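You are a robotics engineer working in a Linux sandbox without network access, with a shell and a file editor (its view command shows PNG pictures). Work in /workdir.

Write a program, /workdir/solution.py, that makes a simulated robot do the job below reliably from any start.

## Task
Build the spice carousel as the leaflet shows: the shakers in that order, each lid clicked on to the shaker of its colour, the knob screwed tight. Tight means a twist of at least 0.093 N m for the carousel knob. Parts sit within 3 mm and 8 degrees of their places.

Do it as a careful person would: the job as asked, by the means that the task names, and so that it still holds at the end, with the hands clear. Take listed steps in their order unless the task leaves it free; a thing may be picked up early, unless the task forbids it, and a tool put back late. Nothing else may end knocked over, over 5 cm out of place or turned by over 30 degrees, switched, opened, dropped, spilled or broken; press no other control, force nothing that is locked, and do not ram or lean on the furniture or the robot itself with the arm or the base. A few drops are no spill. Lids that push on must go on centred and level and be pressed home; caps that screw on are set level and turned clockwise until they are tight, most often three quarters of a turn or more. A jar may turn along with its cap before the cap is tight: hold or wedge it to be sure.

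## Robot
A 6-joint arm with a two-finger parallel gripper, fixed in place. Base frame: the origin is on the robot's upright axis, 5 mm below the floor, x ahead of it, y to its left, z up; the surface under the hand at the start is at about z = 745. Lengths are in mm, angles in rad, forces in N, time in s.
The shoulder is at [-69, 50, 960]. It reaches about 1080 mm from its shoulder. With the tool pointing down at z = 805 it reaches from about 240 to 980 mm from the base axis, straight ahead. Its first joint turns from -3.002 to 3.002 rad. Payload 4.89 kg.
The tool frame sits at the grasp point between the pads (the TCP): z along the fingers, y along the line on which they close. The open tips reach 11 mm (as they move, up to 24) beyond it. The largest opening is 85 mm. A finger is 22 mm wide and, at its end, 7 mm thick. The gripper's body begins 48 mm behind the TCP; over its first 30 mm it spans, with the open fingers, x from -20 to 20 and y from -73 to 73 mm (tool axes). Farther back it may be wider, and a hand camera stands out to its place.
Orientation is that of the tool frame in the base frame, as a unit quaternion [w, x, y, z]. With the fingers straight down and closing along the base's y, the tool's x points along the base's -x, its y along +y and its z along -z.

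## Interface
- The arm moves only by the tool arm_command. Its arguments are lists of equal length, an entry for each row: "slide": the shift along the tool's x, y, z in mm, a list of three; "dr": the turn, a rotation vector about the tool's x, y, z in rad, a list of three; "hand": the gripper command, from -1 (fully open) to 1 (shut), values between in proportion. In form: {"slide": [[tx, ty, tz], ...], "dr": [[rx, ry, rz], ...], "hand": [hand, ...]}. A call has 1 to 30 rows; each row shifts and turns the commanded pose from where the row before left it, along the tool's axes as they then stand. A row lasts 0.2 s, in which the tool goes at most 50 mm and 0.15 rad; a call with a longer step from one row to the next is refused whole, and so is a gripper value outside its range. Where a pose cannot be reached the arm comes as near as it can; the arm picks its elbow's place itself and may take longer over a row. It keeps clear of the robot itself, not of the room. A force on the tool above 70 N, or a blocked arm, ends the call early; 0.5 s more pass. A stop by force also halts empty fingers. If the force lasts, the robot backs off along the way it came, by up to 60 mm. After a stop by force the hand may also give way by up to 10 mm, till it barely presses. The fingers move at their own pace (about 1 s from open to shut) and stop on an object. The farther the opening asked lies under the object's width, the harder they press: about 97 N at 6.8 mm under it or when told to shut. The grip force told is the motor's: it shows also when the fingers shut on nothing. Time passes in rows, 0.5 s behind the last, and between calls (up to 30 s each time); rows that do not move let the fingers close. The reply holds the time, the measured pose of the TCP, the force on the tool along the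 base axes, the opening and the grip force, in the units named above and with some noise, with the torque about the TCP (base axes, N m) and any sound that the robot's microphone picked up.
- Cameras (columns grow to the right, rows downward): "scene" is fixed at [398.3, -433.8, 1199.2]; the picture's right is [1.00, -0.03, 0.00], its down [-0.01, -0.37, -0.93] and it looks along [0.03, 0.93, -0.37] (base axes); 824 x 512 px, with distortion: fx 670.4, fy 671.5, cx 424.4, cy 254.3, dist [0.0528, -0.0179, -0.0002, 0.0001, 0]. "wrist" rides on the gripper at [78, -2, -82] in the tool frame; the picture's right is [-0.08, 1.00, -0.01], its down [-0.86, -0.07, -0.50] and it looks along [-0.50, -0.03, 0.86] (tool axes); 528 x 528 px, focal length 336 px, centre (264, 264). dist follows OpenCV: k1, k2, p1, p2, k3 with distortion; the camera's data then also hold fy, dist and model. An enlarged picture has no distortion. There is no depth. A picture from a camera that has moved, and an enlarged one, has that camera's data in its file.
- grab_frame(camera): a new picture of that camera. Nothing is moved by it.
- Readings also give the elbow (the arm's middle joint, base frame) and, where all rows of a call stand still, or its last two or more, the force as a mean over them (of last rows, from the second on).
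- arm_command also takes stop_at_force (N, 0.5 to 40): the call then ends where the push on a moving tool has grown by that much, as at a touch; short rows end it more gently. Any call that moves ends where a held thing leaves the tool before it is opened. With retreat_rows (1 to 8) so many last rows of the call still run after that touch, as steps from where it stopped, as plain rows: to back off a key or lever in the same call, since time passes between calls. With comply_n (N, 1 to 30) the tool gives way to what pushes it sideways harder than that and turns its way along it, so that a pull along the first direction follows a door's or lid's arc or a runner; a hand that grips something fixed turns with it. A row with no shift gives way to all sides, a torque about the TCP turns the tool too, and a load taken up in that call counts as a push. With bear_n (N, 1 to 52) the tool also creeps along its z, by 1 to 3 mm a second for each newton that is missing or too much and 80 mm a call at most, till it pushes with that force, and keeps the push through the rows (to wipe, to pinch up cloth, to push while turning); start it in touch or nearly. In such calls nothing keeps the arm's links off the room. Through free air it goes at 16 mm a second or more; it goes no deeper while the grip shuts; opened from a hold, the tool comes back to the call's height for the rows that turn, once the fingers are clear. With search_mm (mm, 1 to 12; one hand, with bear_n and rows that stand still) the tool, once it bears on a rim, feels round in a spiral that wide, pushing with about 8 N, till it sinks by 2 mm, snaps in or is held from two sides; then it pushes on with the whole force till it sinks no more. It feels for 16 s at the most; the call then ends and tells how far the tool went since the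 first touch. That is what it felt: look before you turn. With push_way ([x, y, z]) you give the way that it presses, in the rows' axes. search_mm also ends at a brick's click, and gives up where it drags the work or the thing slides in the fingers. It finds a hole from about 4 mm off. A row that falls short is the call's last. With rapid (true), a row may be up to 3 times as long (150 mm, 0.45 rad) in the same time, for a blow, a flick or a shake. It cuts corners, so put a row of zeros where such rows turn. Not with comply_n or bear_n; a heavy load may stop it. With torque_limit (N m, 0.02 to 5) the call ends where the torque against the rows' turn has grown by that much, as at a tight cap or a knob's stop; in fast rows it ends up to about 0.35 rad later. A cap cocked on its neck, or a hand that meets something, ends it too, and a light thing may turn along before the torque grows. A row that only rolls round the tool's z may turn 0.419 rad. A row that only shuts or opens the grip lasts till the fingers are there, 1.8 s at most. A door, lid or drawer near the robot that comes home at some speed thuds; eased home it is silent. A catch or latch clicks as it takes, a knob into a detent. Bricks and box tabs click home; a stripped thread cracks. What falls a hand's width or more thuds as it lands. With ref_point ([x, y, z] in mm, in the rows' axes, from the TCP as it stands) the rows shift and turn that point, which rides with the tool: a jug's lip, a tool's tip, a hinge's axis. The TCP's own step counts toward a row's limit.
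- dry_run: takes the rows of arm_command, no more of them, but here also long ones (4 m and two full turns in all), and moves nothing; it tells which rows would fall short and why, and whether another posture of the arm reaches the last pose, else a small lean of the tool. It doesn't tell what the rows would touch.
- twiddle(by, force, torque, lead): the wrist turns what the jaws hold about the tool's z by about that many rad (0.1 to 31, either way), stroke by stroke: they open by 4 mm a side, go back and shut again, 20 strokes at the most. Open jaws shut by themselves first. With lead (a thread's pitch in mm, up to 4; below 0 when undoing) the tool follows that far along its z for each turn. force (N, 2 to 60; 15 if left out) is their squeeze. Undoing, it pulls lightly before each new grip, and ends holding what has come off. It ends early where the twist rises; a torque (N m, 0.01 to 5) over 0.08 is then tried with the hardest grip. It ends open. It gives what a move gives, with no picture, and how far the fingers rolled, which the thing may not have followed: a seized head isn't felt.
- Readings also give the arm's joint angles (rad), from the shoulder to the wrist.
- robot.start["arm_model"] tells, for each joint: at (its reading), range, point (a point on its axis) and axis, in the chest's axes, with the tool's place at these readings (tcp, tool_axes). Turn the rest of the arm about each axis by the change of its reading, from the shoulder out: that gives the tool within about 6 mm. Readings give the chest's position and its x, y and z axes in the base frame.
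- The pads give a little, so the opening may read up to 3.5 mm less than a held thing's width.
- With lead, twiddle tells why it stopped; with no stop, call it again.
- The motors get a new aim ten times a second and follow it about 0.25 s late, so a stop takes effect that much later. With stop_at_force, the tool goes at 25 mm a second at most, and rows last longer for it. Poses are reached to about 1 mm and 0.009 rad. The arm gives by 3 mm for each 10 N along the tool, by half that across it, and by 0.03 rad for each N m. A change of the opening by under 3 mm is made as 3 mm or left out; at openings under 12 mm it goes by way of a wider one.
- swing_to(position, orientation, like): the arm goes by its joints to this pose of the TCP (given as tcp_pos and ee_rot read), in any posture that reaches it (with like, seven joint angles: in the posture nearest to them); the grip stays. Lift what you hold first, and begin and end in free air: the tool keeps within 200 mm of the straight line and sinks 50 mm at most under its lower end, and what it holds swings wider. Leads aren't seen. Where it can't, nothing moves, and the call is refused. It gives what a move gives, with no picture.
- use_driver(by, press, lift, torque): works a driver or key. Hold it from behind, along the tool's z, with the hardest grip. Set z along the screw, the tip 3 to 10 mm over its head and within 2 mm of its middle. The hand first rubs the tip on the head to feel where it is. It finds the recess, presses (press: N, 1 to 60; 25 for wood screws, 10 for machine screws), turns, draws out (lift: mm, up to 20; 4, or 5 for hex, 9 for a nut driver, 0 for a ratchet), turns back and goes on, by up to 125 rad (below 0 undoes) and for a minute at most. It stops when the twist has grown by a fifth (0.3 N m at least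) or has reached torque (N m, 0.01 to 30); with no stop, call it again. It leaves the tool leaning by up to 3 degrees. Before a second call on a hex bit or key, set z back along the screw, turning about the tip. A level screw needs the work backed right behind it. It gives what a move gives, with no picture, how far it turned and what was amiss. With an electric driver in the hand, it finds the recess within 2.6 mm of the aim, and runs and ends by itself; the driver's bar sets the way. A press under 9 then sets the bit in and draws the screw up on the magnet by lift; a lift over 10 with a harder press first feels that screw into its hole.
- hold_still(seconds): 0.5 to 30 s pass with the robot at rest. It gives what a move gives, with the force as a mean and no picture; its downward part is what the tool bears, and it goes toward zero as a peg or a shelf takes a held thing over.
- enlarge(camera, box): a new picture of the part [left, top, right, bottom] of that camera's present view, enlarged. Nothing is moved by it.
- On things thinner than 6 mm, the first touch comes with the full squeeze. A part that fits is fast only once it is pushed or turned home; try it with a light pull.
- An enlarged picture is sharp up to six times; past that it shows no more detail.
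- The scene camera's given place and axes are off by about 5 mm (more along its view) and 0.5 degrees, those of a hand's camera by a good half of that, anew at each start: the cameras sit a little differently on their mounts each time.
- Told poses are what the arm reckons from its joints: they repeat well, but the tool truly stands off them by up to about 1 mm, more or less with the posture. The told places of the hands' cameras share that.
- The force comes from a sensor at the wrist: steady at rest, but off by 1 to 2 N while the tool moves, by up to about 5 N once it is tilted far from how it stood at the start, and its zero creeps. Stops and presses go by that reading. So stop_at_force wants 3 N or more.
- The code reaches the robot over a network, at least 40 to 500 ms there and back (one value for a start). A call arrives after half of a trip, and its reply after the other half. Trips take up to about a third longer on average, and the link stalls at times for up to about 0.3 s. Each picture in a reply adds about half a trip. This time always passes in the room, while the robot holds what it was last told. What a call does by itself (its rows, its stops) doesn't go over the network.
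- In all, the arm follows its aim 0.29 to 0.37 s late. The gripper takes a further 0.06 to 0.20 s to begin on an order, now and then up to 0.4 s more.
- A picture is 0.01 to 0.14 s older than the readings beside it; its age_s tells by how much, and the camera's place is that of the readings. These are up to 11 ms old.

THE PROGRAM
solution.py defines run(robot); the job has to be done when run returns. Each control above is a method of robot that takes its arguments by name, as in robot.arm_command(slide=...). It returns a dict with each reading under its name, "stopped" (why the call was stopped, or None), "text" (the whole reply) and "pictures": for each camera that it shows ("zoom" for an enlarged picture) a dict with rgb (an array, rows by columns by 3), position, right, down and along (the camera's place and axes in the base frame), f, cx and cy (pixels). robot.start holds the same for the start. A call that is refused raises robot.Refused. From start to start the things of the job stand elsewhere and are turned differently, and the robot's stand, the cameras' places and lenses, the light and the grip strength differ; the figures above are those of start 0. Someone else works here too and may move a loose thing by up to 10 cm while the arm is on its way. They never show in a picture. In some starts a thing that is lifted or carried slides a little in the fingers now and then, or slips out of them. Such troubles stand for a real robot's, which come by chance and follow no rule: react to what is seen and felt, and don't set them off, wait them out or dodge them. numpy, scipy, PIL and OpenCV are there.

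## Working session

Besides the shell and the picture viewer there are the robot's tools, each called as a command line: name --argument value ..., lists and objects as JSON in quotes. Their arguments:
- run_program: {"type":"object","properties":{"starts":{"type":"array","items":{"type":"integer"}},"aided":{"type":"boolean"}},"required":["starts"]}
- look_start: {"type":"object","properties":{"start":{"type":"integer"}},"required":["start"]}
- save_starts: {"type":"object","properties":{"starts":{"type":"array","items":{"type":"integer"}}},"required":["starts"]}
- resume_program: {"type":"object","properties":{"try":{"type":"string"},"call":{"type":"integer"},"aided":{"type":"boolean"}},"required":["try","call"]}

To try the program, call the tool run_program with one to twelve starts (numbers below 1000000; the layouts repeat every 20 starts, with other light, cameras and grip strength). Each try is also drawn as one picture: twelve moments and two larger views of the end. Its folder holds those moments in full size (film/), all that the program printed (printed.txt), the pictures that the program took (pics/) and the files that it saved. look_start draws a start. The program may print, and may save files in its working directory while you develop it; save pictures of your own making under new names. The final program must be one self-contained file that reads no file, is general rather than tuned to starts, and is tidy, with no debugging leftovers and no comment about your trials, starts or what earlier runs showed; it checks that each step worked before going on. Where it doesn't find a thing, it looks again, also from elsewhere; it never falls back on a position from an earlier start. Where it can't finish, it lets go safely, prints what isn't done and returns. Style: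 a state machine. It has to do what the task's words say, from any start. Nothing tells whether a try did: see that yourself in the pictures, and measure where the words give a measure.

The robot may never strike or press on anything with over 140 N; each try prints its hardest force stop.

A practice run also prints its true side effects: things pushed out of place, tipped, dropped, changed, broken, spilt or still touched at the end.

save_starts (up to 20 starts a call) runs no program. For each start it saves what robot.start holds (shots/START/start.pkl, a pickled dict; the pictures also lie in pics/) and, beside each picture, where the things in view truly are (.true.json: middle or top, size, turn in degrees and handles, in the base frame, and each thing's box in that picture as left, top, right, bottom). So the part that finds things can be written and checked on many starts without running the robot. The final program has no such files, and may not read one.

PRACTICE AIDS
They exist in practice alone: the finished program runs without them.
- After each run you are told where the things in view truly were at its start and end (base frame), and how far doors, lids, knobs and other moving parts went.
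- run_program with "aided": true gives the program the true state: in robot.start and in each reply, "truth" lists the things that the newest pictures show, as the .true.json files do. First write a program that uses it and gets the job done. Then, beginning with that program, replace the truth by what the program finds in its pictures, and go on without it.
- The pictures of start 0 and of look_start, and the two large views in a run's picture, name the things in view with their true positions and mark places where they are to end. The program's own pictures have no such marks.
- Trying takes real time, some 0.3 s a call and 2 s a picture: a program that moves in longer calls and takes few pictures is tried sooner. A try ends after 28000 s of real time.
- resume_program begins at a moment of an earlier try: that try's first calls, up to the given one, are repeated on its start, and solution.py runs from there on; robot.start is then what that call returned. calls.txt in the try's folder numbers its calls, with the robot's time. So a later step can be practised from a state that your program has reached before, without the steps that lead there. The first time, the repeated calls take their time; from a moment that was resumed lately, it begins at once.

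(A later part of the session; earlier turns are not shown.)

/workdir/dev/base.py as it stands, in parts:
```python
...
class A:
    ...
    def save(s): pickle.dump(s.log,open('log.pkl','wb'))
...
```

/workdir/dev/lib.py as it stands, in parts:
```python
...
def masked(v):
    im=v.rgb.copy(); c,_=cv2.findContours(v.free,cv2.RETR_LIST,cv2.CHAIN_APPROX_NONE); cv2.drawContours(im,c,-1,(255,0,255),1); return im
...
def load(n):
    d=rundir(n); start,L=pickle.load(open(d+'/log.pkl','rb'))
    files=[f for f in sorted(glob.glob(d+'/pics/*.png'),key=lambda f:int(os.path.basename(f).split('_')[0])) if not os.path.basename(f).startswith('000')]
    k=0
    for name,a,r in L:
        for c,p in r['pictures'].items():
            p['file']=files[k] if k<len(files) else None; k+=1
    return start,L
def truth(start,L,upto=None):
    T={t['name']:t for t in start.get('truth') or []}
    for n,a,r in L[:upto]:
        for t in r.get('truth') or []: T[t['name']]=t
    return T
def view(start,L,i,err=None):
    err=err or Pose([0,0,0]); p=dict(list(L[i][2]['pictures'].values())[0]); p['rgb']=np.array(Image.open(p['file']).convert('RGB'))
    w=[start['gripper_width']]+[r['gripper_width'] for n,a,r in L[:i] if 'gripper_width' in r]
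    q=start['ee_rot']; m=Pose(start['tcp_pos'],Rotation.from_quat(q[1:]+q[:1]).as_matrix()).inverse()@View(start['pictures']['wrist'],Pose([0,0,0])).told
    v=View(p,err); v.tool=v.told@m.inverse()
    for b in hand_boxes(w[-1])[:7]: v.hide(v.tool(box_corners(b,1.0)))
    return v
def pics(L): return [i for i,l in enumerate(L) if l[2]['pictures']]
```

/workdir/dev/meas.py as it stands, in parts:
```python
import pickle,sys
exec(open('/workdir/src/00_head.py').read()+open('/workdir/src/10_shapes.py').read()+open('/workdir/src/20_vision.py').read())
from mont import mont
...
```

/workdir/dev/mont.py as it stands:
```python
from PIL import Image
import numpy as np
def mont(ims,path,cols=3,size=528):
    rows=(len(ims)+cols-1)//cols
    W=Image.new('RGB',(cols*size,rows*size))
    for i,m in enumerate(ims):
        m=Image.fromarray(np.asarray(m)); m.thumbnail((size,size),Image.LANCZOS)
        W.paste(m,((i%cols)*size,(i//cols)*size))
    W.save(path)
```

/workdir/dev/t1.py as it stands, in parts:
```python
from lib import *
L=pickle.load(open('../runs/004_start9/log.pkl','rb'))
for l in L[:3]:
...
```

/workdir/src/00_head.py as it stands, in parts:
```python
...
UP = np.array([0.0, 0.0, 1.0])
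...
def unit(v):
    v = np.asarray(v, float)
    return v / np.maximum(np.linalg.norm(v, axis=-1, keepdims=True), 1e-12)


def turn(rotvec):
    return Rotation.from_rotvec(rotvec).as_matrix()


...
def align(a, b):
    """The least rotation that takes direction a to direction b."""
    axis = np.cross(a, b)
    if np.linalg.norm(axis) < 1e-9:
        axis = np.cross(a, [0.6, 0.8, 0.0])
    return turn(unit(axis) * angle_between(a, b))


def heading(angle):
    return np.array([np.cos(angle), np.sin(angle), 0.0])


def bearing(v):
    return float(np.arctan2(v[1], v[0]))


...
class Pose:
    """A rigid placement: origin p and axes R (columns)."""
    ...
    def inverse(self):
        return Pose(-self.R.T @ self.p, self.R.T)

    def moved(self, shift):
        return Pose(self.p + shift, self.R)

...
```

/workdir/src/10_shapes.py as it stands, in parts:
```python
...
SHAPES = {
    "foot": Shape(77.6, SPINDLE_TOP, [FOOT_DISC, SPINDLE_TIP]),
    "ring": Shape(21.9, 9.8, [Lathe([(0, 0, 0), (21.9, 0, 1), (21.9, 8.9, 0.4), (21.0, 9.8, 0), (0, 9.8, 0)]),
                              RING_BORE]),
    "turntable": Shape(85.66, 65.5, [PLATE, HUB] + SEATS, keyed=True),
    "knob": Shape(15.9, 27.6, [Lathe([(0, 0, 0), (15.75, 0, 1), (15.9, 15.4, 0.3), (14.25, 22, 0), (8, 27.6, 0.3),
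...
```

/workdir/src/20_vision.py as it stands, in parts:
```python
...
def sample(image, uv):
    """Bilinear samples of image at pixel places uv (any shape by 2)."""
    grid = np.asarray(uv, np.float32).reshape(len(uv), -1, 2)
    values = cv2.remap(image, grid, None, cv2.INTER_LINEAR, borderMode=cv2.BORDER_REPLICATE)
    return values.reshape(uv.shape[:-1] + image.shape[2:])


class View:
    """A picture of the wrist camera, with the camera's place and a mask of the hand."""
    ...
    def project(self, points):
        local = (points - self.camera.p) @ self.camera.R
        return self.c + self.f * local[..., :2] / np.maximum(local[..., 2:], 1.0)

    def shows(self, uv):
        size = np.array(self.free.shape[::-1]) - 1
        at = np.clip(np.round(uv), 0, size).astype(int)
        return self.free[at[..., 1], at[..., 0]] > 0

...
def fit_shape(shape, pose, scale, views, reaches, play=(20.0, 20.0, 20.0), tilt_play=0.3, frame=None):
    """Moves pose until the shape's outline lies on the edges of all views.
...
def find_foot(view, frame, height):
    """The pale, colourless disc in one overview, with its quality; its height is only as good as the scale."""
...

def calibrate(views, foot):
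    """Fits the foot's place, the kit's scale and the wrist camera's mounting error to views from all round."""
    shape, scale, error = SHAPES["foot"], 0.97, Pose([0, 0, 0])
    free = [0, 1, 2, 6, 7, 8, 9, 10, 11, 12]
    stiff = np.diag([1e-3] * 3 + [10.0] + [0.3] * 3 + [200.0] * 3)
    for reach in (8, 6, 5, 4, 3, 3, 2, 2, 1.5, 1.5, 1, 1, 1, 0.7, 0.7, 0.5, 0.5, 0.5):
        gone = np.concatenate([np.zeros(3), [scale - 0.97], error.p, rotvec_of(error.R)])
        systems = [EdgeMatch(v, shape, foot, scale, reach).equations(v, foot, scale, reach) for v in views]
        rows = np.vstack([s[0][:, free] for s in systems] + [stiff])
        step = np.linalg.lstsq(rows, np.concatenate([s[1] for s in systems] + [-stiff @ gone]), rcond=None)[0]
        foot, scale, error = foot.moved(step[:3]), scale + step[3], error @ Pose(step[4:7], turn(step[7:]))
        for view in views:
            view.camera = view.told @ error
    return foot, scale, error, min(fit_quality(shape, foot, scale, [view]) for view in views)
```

run_program --starts '[8,12,13,17]' --aided true

```text
start 8: the program ran to its end; ended at 41 s after 31 calls; force stops 0; side effects: none; picture: runs/007_start8/film.png
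truly, at the start (base frame, mm): bearing ring middle [326.0, 434.0, 748.0], turned 121.0 degrees; spice turntable middle [353.0, 665.0, 776.0], turned -30.0 degrees; red paprika shaker middle [596.0, 336.0, 777.0], turned 97.0 degrees; green marjoram shaker middle [390.0, 379.0, 777.0], turned -159.0 degrees; yellow caraway shaker middle [843.0, 332.0, 777.0], turned 51.0 degrees; black pepper shaker middle [545.0, 251.0, 777.0], turned 31.0 degrees; blue garlic shaker middle [628.0, 234.0, 777.0], turned -21.0 degrees; red shaker lid middle [426.0, 329.0, 749.0], turned 102.0 degrees; green shaker lid middle [742.0, 221.0, 751.0], turned -52.0 degrees; yellow shaker lid middle [202.0, 538.0, 747.0], turned 67.0 degrees; black shaker lid middle [803.0, 293.0, 751.0], turned -78.0 degrees; blue shaker lid middle [583.0, 168.0, 748.0], turned -143.0 degrees; carousel knob middle [232.0, 612.0, 757.0], turned 83.0 degrees; carousel foot middle [526.0, 478.0, 804.0], turned -44.0 degrees; carousel parts board middle [513.0, 464.0, 739.0], turned -44.0 degrees
truly, at the end (base frame, mm): bearing ring middle [326.0, 434.0, 748.0], turned 121.0 degrees; spice turntable middle [353.0, 665.0, 776.0], turned -30.0 degrees; red paprika shaker middle [596.0, 336.0, 777.0], turned 97.0 degrees; green marjoram shaker middle [390.0, 379.0, 777.0], turned -159.0 degrees; yellow caraway shaker middle [843.0, 332.0, 777.0], turned 51.0 degrees; black pepper shaker middle [545.0, 251.0, 777.0], turned 31.0 degrees; blue garlic shaker middle [628.0, 234.0, 777.0], turned -21.0 degrees; red shaker lid middle [426.0, 329.0, 749.0], turned 102.0 degrees; green shaker lid middle [742.0, 221.0, 751.0], turned -52.0 degrees; yellow shaker lid middle [202.0, 538.0, 747.0], turned 67.0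 degrees; black shaker lid middle [803.0, 293.0, 751.0], turned -78.0 degrees; blue shaker lid middle [583.0, 168.0, 748.0], turned -143.0 degrees; carousel knob middle [232.0, 612.0, 757.0], turned 83.0 degrees; spice carousel leaflet middle [702.0, 664.0, 867.0], turned -43.0 degrees; carousel foot middle [526.0, 478.0, 804.0], turned -44.0 degrees; carousel parts board middle [513.0, 464.0, 739.0], turned -44.0 degrees

start 12: the program ran to its end; ended at 51 s after 31 calls; force stops 0; side effects: none; picture: runs/007_start12/film.png
truly, at the start (base frame, mm): bearing ring middle [553.0, -117.0, 744.0], turned 13.0 degrees; spice turntable middle [658.0, 305.0, 771.0], turned 96.0 degrees; red paprika shaker middle [546.0, -211.0, 771.0], turned 152.0 degrees; green marjoram shaker middle [678.0, -96.0, 771.0], turned -108.0 degrees; yellow caraway shaker middle [417.0, -172.0, 751.0], turned 98.0 degrees; black pepper shaker middle [848.0, -287.0, 750.0], turned -95.0 degrees; blue garlic shaker middle [670.0, -340.0, 762.0], turned -82.0 degrees; red shaker lid middle [488.0, 162.0, 746.0], turned 23.0 degrees; green shaker lid middle [464.0, -209.0, 743.0], turned 139.0 degrees; yellow shaker lid middle [492.0, 321.0, 746.0], turned -133.0 degrees; black shaker lid middle [738.0, -342.0, 737.0], turned 27.0 degrees; blue shaker lid middle [608.0, -325.0, 744.0], turned -98.0 degrees; carousel knob middle [472.0, 36.0, 752.0], turned -114.0 degrees; carousel foot middle [646.0, 15.0, 797.0], turned -88.0 degrees; carousel parts board middle [626.0, 14.0, 735.0], turned -88.0 degrees; spice carousel leaflet middle [896.0, 23.0, 863.0], turned -88.0 degrees
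truly, at the end (base frame, mm): bearing ring middle [553.0, -117.0, 744.0], turned 13.0 degrees; spice turntable middle [658.0, 305.0, 771.0], turned 96.0 degrees; red paprika shaker middle [546.0, -211.0, 771.0], turned 152.0 degrees; green marjoram shaker middle [678.0, -96.0, 771.0], turned -108.0 degrees; yellow caraway shaker middle [417.0, -172.0, 751.0], turned 98.0 degrees; black pepper shaker middle [848.0, -287.0, 750.0], turned -95.0 degrees; blue garlic shaker middle [670.0, -340.0, 762.0], turned -82.0 degrees; red shaker lid middle [488.0, 162.0, 746.0], turned 23.0 degrees; green shaker lid middle [464.0, -209.0, 743.0], turned 139.0 degrees; yellow shaker lid middle [492.0, 321.0, 746.0], turned -133.0 degrees; black shaker lid middle [738.0, -342.0, 737.0], turned 27.0 degrees; blue shaker lid middle [608.0, -325.0, 744.0], turned -98.0 degrees; carousel knob middle [472.0, 36.0, 752.0], turned -114.0 degrees; spice carousel leaflet middle [896.0, 23.0, 863.0], turned -88.0 degrees; carousel foot middle [646.0, 15.0, 797.0], turned -88.0 degrees; carousel parts board middle [626.0, 14.0, 735.0], turned -88.0 degrees

start 13: the program ran to its end; ended at 47 s after 31 calls; force stops 0; side effects: none; picture: runs/007_start13/film.png
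truly, at the start (base frame, mm): bearing ring middle [236.0, 532.0, 756.0], turned -166.0 degrees; spice turntable middle [323.0, 719.0, 787.0], turned 24.0 degrees; red paprika shaker middle [574.0, 214.0, 767.0], turned -32.0 degrees; green marjoram shaker middle [784.0, 471.0, 788.0], turned 54.0 degrees; yellow caraway shaker middle [507.0, 346.0, 788.0], turned -113.0 degrees; black pepper shaker middle [766.0, 403.0, 788.0], turned 62.0 degrees; blue garlic shaker middle [914.0, 457.0, 767.0], turned -101.0 degrees; red shaker lid middle [697.0, 412.0, 762.0], turned 101.0 degrees; green shaker lid middle [531.0, 417.0, 762.0], turned -173.0 degrees; yellow shaker lid middle [417.0, 411.0, 762.0], turned 47.0 degrees; black shaker lid middle [576.0, 381.0, 762.0], turned 32.0 degrees; blue shaker lid middle [580.0, 482.0, 762.0], turned 36.0 degrees; carousel knob middle [369.0, 473.0, 768.0], turned 57.0 degrees
truly, at the end (base frame, mm): bearing ring middle [236.0, 532.0, 756.0], turned -166.0 degrees; spice turntable middle [323.0, 719.0, 787.0], turned 24.0 degrees; red paprika shaker middle [574.0, 214.0, 767.0], turned -32.0 degrees; green marjoram shaker middle [784.0, 471.0, 788.0], turned 54.0 degrees; yellow caraway shaker middle [507.0, 346.0, 788.0], turned -113.0 degrees; black pepper shaker middle [766.0, 403.0, 788.0], turned 62.0 degrees; blue garlic shaker middle [914.0, 457.0, 767.0], turned -101.0 degrees; red shaker lid middle [697.0, 412.0, 762.0], turned 101.0 degrees; green shaker lid middle [531.0, 417.0, 762.0], turned -173.0 degrees; yellow shaker lid middle [417.0, 411.0, 762.0], turned 47.0 degrees; black shaker lid middle [576.0, 381.0, 762.0], turned 32.0 degrees; blue shaker lid middle [580.0, 482.0, 762.0], turned 36.0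 degrees; carousel knob middle [369.0, 473.0, 768.0], turned 57.0 degrees; spice carousel leaflet middle [654.0, 765.0, 879.0], turned -38.0 degrees; carousel foot middle [500.0, 569.0, 814.0], turned -38.0 degrees; carousel parts board middle [488.0, 553.0, 750.0], turned -38.0 degrees

start 17: the program ran to its end; ended at 43 s after 31 calls; force stops 0; side effects: none; picture: runs/007_start17/film.png
truly, at the start (base frame, mm): bearing ring middle [193.0, 505.0, 748.0], turned 72.0 degrees; spice turntable middle [186.0, 757.0, 783.0], turned 57.0 degrees; red paprika shaker middle [442.0, 406.0, 784.0], turned 102.0 degrees; green marjoram shaker middle [551.0, 294.0, 784.0], turned 23.0 degrees; yellow caraway shaker middle [529.0, 554.0, 784.0], turned 99.0 degrees; black pepper shaker middle [704.0, 403.0, 775.0], turned 127.0 degrees; blue garlic shaker middle [750.0, 542.0, 763.0], turned 145.0 degrees; red shaker lid middle [472.0, 462.0, 759.0], turned 179.0 degrees; green shaker lid middle [489.0, 274.0, 756.0], turned -157.0 degrees; yellow shaker lid middle [339.0, 455.0, 759.0], turned -72.0 degrees; black shaker lid middle [422.0, 340.0, 758.0], turned 53.0 degrees; blue shaker lid middle [631.0, 365.0, 757.0], turned -171.0 degrees; carousel knob middle [100.0, 590.0, 756.0], turned -58.0 degrees
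truly, at the end (base frame, mm): bearing ring middle [193.0, 505.0, 748.0], turned 72.0 degrees; spice turntable middle [186.0, 757.0, 783.0], turned 57.0 degrees; red paprika shaker middle [442.0, 406.0, 784.0], turned 102.0 degrees; green marjoram shaker middle [551.0, 294.0, 784.0], turned 23.0 degrees; yellow caraway shaker middle [529.0, 554.0, 784.0], turned 99.0 degrees; black pepper shaker middle [704.0, 403.0, 775.0], turned 127.0 degrees; blue garlic shaker middle [750.0, 542.0, 763.0], turned 145.0 degrees; red shaker lid middle [472.0, 462.0, 759.0], turned 179.0 degrees; green shaker lid middle [489.0, 274.0, 756.0], turned -157.0 degrees; yellow shaker lid middle [339.0, 455.0, 759.0], turned -72.0 degrees; black shaker lid middle [422.0, 340.0, 758.0], turned 53.0 degrees; blue shaker lid middle [631.0, 365.0, 757.0], turned -171.0 degrees; carousel knob middle [100.0, 590.0, 756.0], turned -58.0 degrees; spice carousel leaflet middle [565.0, 775.0, 876.0], turned -41.0 degrees; carousel foot middle [389.0, 593.0, 809.0], turned -40.0 degrees; carousel parts board middle [377.0, 579.0, 748.0], turned -40.0 degrees
```

```bash
cd /workdir && for d in $(ls -d runs/* | tail -4); do echo $d; cut -c1-260 $d/dbg.txt; done
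```

```text
runs/007_start12
[2] foot [650.47  15.38 741.98] 0.62
[28] cal [646.54  13.94 739.9 ] 96.76 [-2.7  -3.62  1.67] [0.15 0.19 0.19] 0.69 {'name': 'carousel foot', 'centre': [646.0, 15.0, 797.0], 'size': [150.0, 150.0, 116.0], 'yaw': -88.0, 'tilt': 0, 'foot_top_z': [739.0, 855.0]}
[31] real 36.09 cpu 2.35
runs/007_start13
[2] foot [498.02 561.74 767.44] 0.53
[26] pulled 5
[28] cal [499.72 568.73 754.26] 99.33 [ 0.41 -1.51 -0.42] [-0.04  0.04  0.02] 0.58 {'name': 'carousel foot', 'centre': [500.0, 569.0, 814.0], 'size': [154.0, 154.0, 119.0], 'yaw': -38.0, 'tilt': 0, 'foot_top_z': [755.0, 874.0]}
[31] real 36.0 cpu 2.34
runs/007_start17
[2] foot [393.05 603.4  728.98] 0.57
[26] pulled 1
[28] cal [391.51 598.96 742.35] 94.31 [0.84 0.98 0.05] [-0.05  0.07  0.03] 0.14 {'name': 'carousel foot', 'centre': [389.0, 593.0, 809.0], 'size': [147.0, 147.0, 114.0], 'yaw': -40.0, 'tilt': 0, 'foot_top_z': [752.0, 866.0]}
[31] real 33.37 cpu 2.32
runs/007_start8
[2] foot [526.23 473.79 753.72] 0.59
[28] cal [526.78 477.8  744.33] 100.42 [0.77 3.12 0.28] [0.18 0.2  0.15] 0.68 {'name': 'carousel foot', 'centre': [526.0, 478.0, 804.0], 'size': [155.0, 155.0, 120.0], 'yaw': -44.0, 'tilt': 0, 'foot_top_z': [743.0, 864.0]}
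[31] real 33.2 cpu 2.39
```

```bash
cd /workdir/dev && sed -i "s|^def rundir(n):.*|def rundir(n): a,b=str(n).split('_'); return f'/workdir/runs/{int(a):03d}_start{b}'|" lib.py && cat > t2.py <<'EOF'
from lib import *
ims=[]
for n,ks in (('7_8',(3,5,15)),('7_12',(5,7,14))):
    s,L=load(n); P=pics(L)
    ims+=[masked(view(s,L,P[k])) for k in ks]
mont(ims,'../v/a.png')
EOF
python3 t2.py
```

```text
(no output)
```

View /workdir/v/a.png

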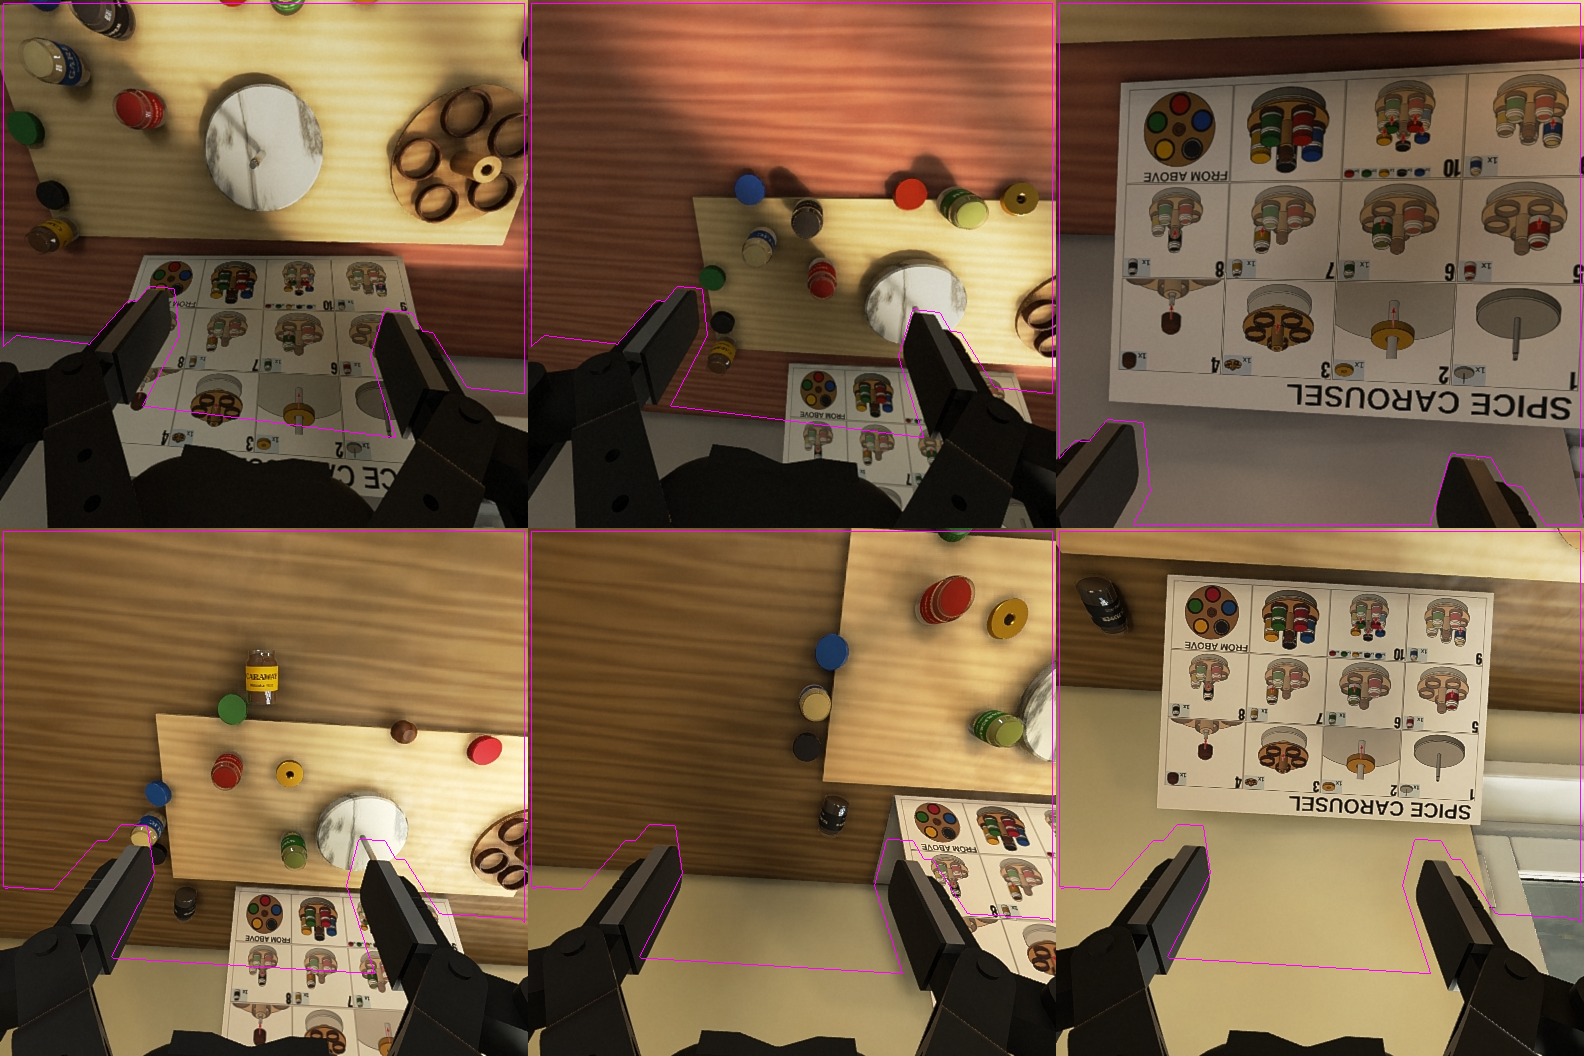

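```bash
cd /workdir/src && python3 - <<'EOF'
p='20_vision.py'; s=open(p).read()
s=s.replace('''def calibrate(views, foot):
    """Fits the foot's place, the kit's scale and the wrist camera's mounting error to views from all round."""
    shape, scale, error = SHAPES["foot"], 0.97, Pose([0, 0, 0])
''','''def calibrate(views, foot, ray):
    """Fits the foot's place, the kit's scale and the wrist camera's mounting error to views from all round.

    The foot is known to lie near the given pose, but less well along ray.
    """
    shape, scale, error = SHAPES["foot"], 0.97, Pose([0, 0, 0])
    foot = max((fit_shape(shape, foot.moved(d * ray), scale, views, [8, 6, 4, 3, 2], tilt_play=1e-3)
                for d in range(-48, 49, 12)), key=lambda fit: fit[1])[0]
''')
s+='''def edge_strength(views, lines, across):
    """The mean step in tone across each of these lines of points, toward across, over all views."""
    total, count = 0.0, 1e-6
    for view in views:
        uv = view.project(lines)
        step = sample(view.tone, view.project(lines + across)) - sample(view.tone, view.project(lines - across))
        seen = view.shows(uv)
        total = total + (np.clip(step, -0.25, 0.25) * seen[..., None]).sum(axis=1)
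        count = count + seen.sum(axis=1)
    return np.linalg.norm(total, axis=1) / count


def find_board(views, foot):
    """The board's frame (at the foot, y away from the robot) and its bounds (left, right, front, back)."""
    def edge(frame, side, distances, half_length):
        out = frame.R @ side
        lines = frame.p + distances[:, None, None] * out + np.linspace(-1, 1, 90)[:, None] * half_length * np.cross(UP, out)
        strength = edge_strength(views, lines, 2.0 * out)
        return strength.max(), distances[strength.argmax()]

    short, long = np.arange(100.0, 220.0), np.arange(260.0, 420.0)
    frames = [Pose(foot.p, turn(UP * (bearing(foot.p) - np.pi / 2 + a))) for a in np.arange(-0.45, 0.45, 0.008)]
    frame = max(frames, key=lambda f: edge(f, [0, -1, 0], short[::2], 280)[0] + edge(f, [0, 1, 0], short[::2], 280)[0])
    return frame, np.array([-edge(frame, [-1, 0, 0], long, 120)[1], edge(frame, [1, 0, 0], long, 120)[1],
                            -edge(frame, [0, -1, 0], short, 280)[1], edge(frame, [0, 1, 0], short[:48], 320)[1]])


'''
open(p,'w').write(s)
EOF
cd ../dev; cat > t3.py <<'EOF'
from lib import *
out={}
for n in ('7_8','7_12','7_13','7_17'):
    s,L=load(n); P=pics(L); T=truth(s,L)
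    v0=view(s,L,P[0]); f,q=find_foot(v0,Pose(v0.tool.p,turn(UP*(bearing(v0.tool.p)-np.pi/2))),748)
    f,sc,e,q=calibrate([view(s,L,i) for i in P[9:14]],f,unit(f.p-v0.camera.p))
    V=[view(s,L,i,e) for i in P[1:9]]
    t=time.time(); fr,b=find_board(V,f); B=T['carousel parts board']; c=fr.inverse()(B['centre'])
    print(n,f.p,round(q,2),np.degrees(bearing(fr.R[:,0])).round(1),B['yaw'],b,c[0]+np.array([-.5,.5])*B['size'][0],c[1]+np.array([-.5,.5])*B['size'][1],round(time.time()-t,1),'leaf',fr.inverse()(T['spice carousel leaflet']['centre']))
    out[n]=(fr,b,sc,e)
    a=view(s,L,P[14],e); X=[]
    sift=cv2.SIFT_create(); up=lambda v:cv2.resize(v.rgb,None,fx=2,fy=2)
    ka,da=sift.detectAndCompute(up(a),None)
    for v in V+[v0]:
        kb,db=sift.detectAndCompute(up(v),None)
        for m,m2 in cv2.BFMatcher().knnMatch(da,db,k=2):
            if m.distance<.7*m2.distance:
                r=[w.camera.R@unit([*((np.array(k.pt)/2-.25-w.c)/w.f),1]) for w,k in ((a,ka[m.queryIdx]),(v,kb[m.trainIdx]))]
                t_=np.linalg.lstsq(np.array([r[0],-r[1]]).T,v.camera.p-a.camera.p,rcond=None)[0]
                p1,p2=a.camera.p+t_[0]*r[0],v.camera.p+t_[1]*r[1]
                x=fr.inverse()((p1+p2)/2)
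                if np.linalg.norm(p1-p2)<2 and abs(x[0])<200 and 140<x[1]<330 and 0<x[2]<260: X.append(x)
    X=np.array(X)
    for _ in range(3):
        A=np.c_[np.ones(len(X)),X[:,0],X[:,2]+8.5]; k=np.linalg.lstsq(A,X[:,1],rcond=None)[0]; r=A@k-X[:,1]; X=X[abs(r)<2.5*r.std()]
    print('   plane',len(X),k[0].round(1),np.degrees(np.arctan(k[1:])))
    if n=='7_12':
        lf=fr@Pose([0,k[0],-8.5],turn(UP*np.arctan(k[1]))@turn([np.pi/2-np.arctan(k[2]),0,0]))
        g=np.stack(np.meshgrid(np.arange(-240,240,.5),np.arange(330,-20,-.5)),-1); g=np.dstack([g,0*g[...,0]])
        z=view(s,L,P[15],e); Image.fromarray(sample(z.rgb,z.project(lf(g)))).save('../v/a.png')
pickle.dump({k:((v[0].p,v[0].R),v[1],v[2],(v[3].p,v[3].R)) for k,v in out.items()},open('cal7.pkl','wb'))
EOF
python3 t3.py
```

```text
7_8 [526.78 477.8  744.33] 0.68 -44.7 -44.0 [-349.  349. -169.  132.] [-348.59  348.41] [-169.5  130.5] 1.3 leaf [ -6.42 255.6  122.67]
   plane 489 153.3 [ 2.97 29.64]
7_12 [646.55  13.94 739.91] 0.69 -88.4 -88.0 [-331.  331. -176.  136.] [-331.62  330.38] [-176.54  135.46] 1.4 leaf [ -2.18 249.61 123.09]
   plane 993 150.0 [ 0.23 30.18]
7_13 [499.72 568.73 754.26] 0.58 -38.2 -38.0 [-333.  333. -176.  136.] [-332.47  333.53] [-175.61  136.39] 1.2 leaf [ -0.17 249.65 124.74]
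   plane 412 151.3 [ 0.07 29.97]
7_17 [388.92 593.56 752.09] 0.67 -39.8 -40.0 [-326.  326. -168.  130.] [-326.85  327.15] [-168.32  130.68] 1.4 leaf [ 19.29 252.09 123.91]
   plane 818 152.6 [-1.04 30.96]
```

View /workdir/v/a.png

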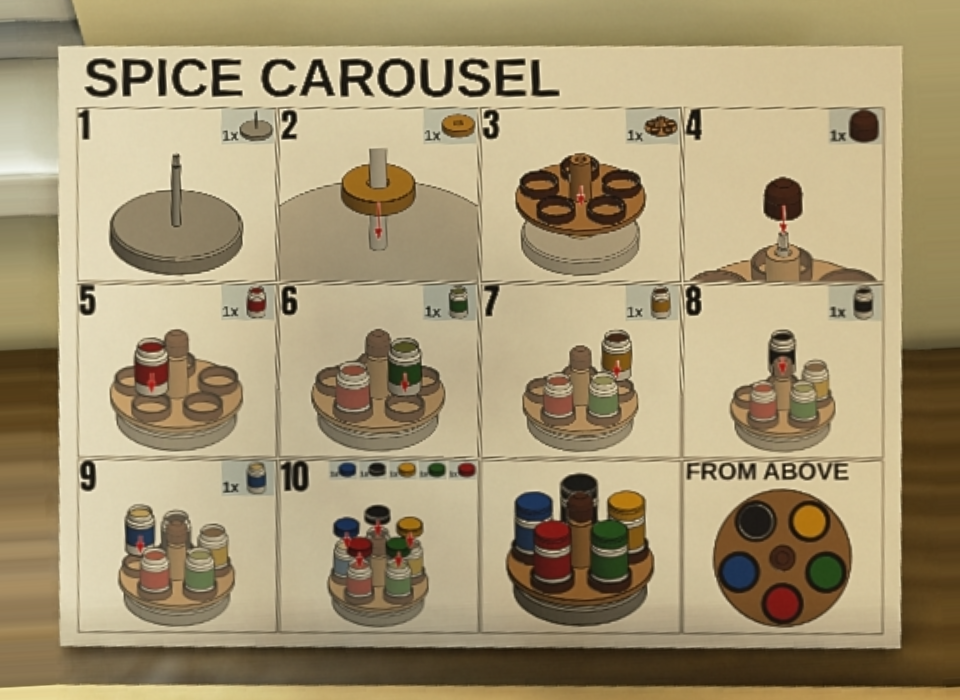

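```bash
cd /workdir/dev; cat > t4.py <<'EOF'
from lib import *
L=pickle.load(open('../runs/004_start9/log.pkl','rb'))
V=[View(l['pic'],Pose([0,0,0])) for l in L if l['tag'].startswith('green marjoram shaker_z')]
sh=SHAPES['shaker']; s=0.972
best=max((fit_shape(sh,Pose(np.array([261,341,751])+d-32*heading(a),align(UP,heading(a))),s,V,[6,5,4,3,2,1,.5,.5]) for a in (3.9,4.0,4.1) for d in ([0,0,0],[0,0,4],[0,0,-4])),key=lambda r:r[1])
p=best[0]; print(p.p,p.axis,best[1])
v=V[0]; e=v.camera.p-p.p; side=unit(np.cross(p.axis,e))
g=np.stack(np.meshgrid(np.arange(-26,26,.08),np.arange(72,-5,-.08)),-1)
im=sample(v.rgb,v.project(p.p+s*(g[...,:1]*side+g[...,1:]*p.axis))).copy()
for h in range(0,71,5): y=int((72-h)/.08); cv2.line(im,(0,y),(25,y),(255,255,0),1); cv2.putText(im,str(h),(0,y-2),0,.45,(255,255,0))
for r in (-21.5,-20,-18,-16,16,18,20,21.5): x=int((26+r)/.08); cv2.line(im,(x,0),(x,30),(255,255,0),1); cv2.line(im,(x,930),(x,960),(255,255,0),1)
Image.fromarray(im).save('../v/a.png'); print(p.inverse()(v.camera.p)/s)
EOF
python3 t4.py
```

```text
[283.52 364.86 752.68] [-0.64 -0.77  0.  ] 0.7620773187027641
[150.97 140.99  49.62]
```

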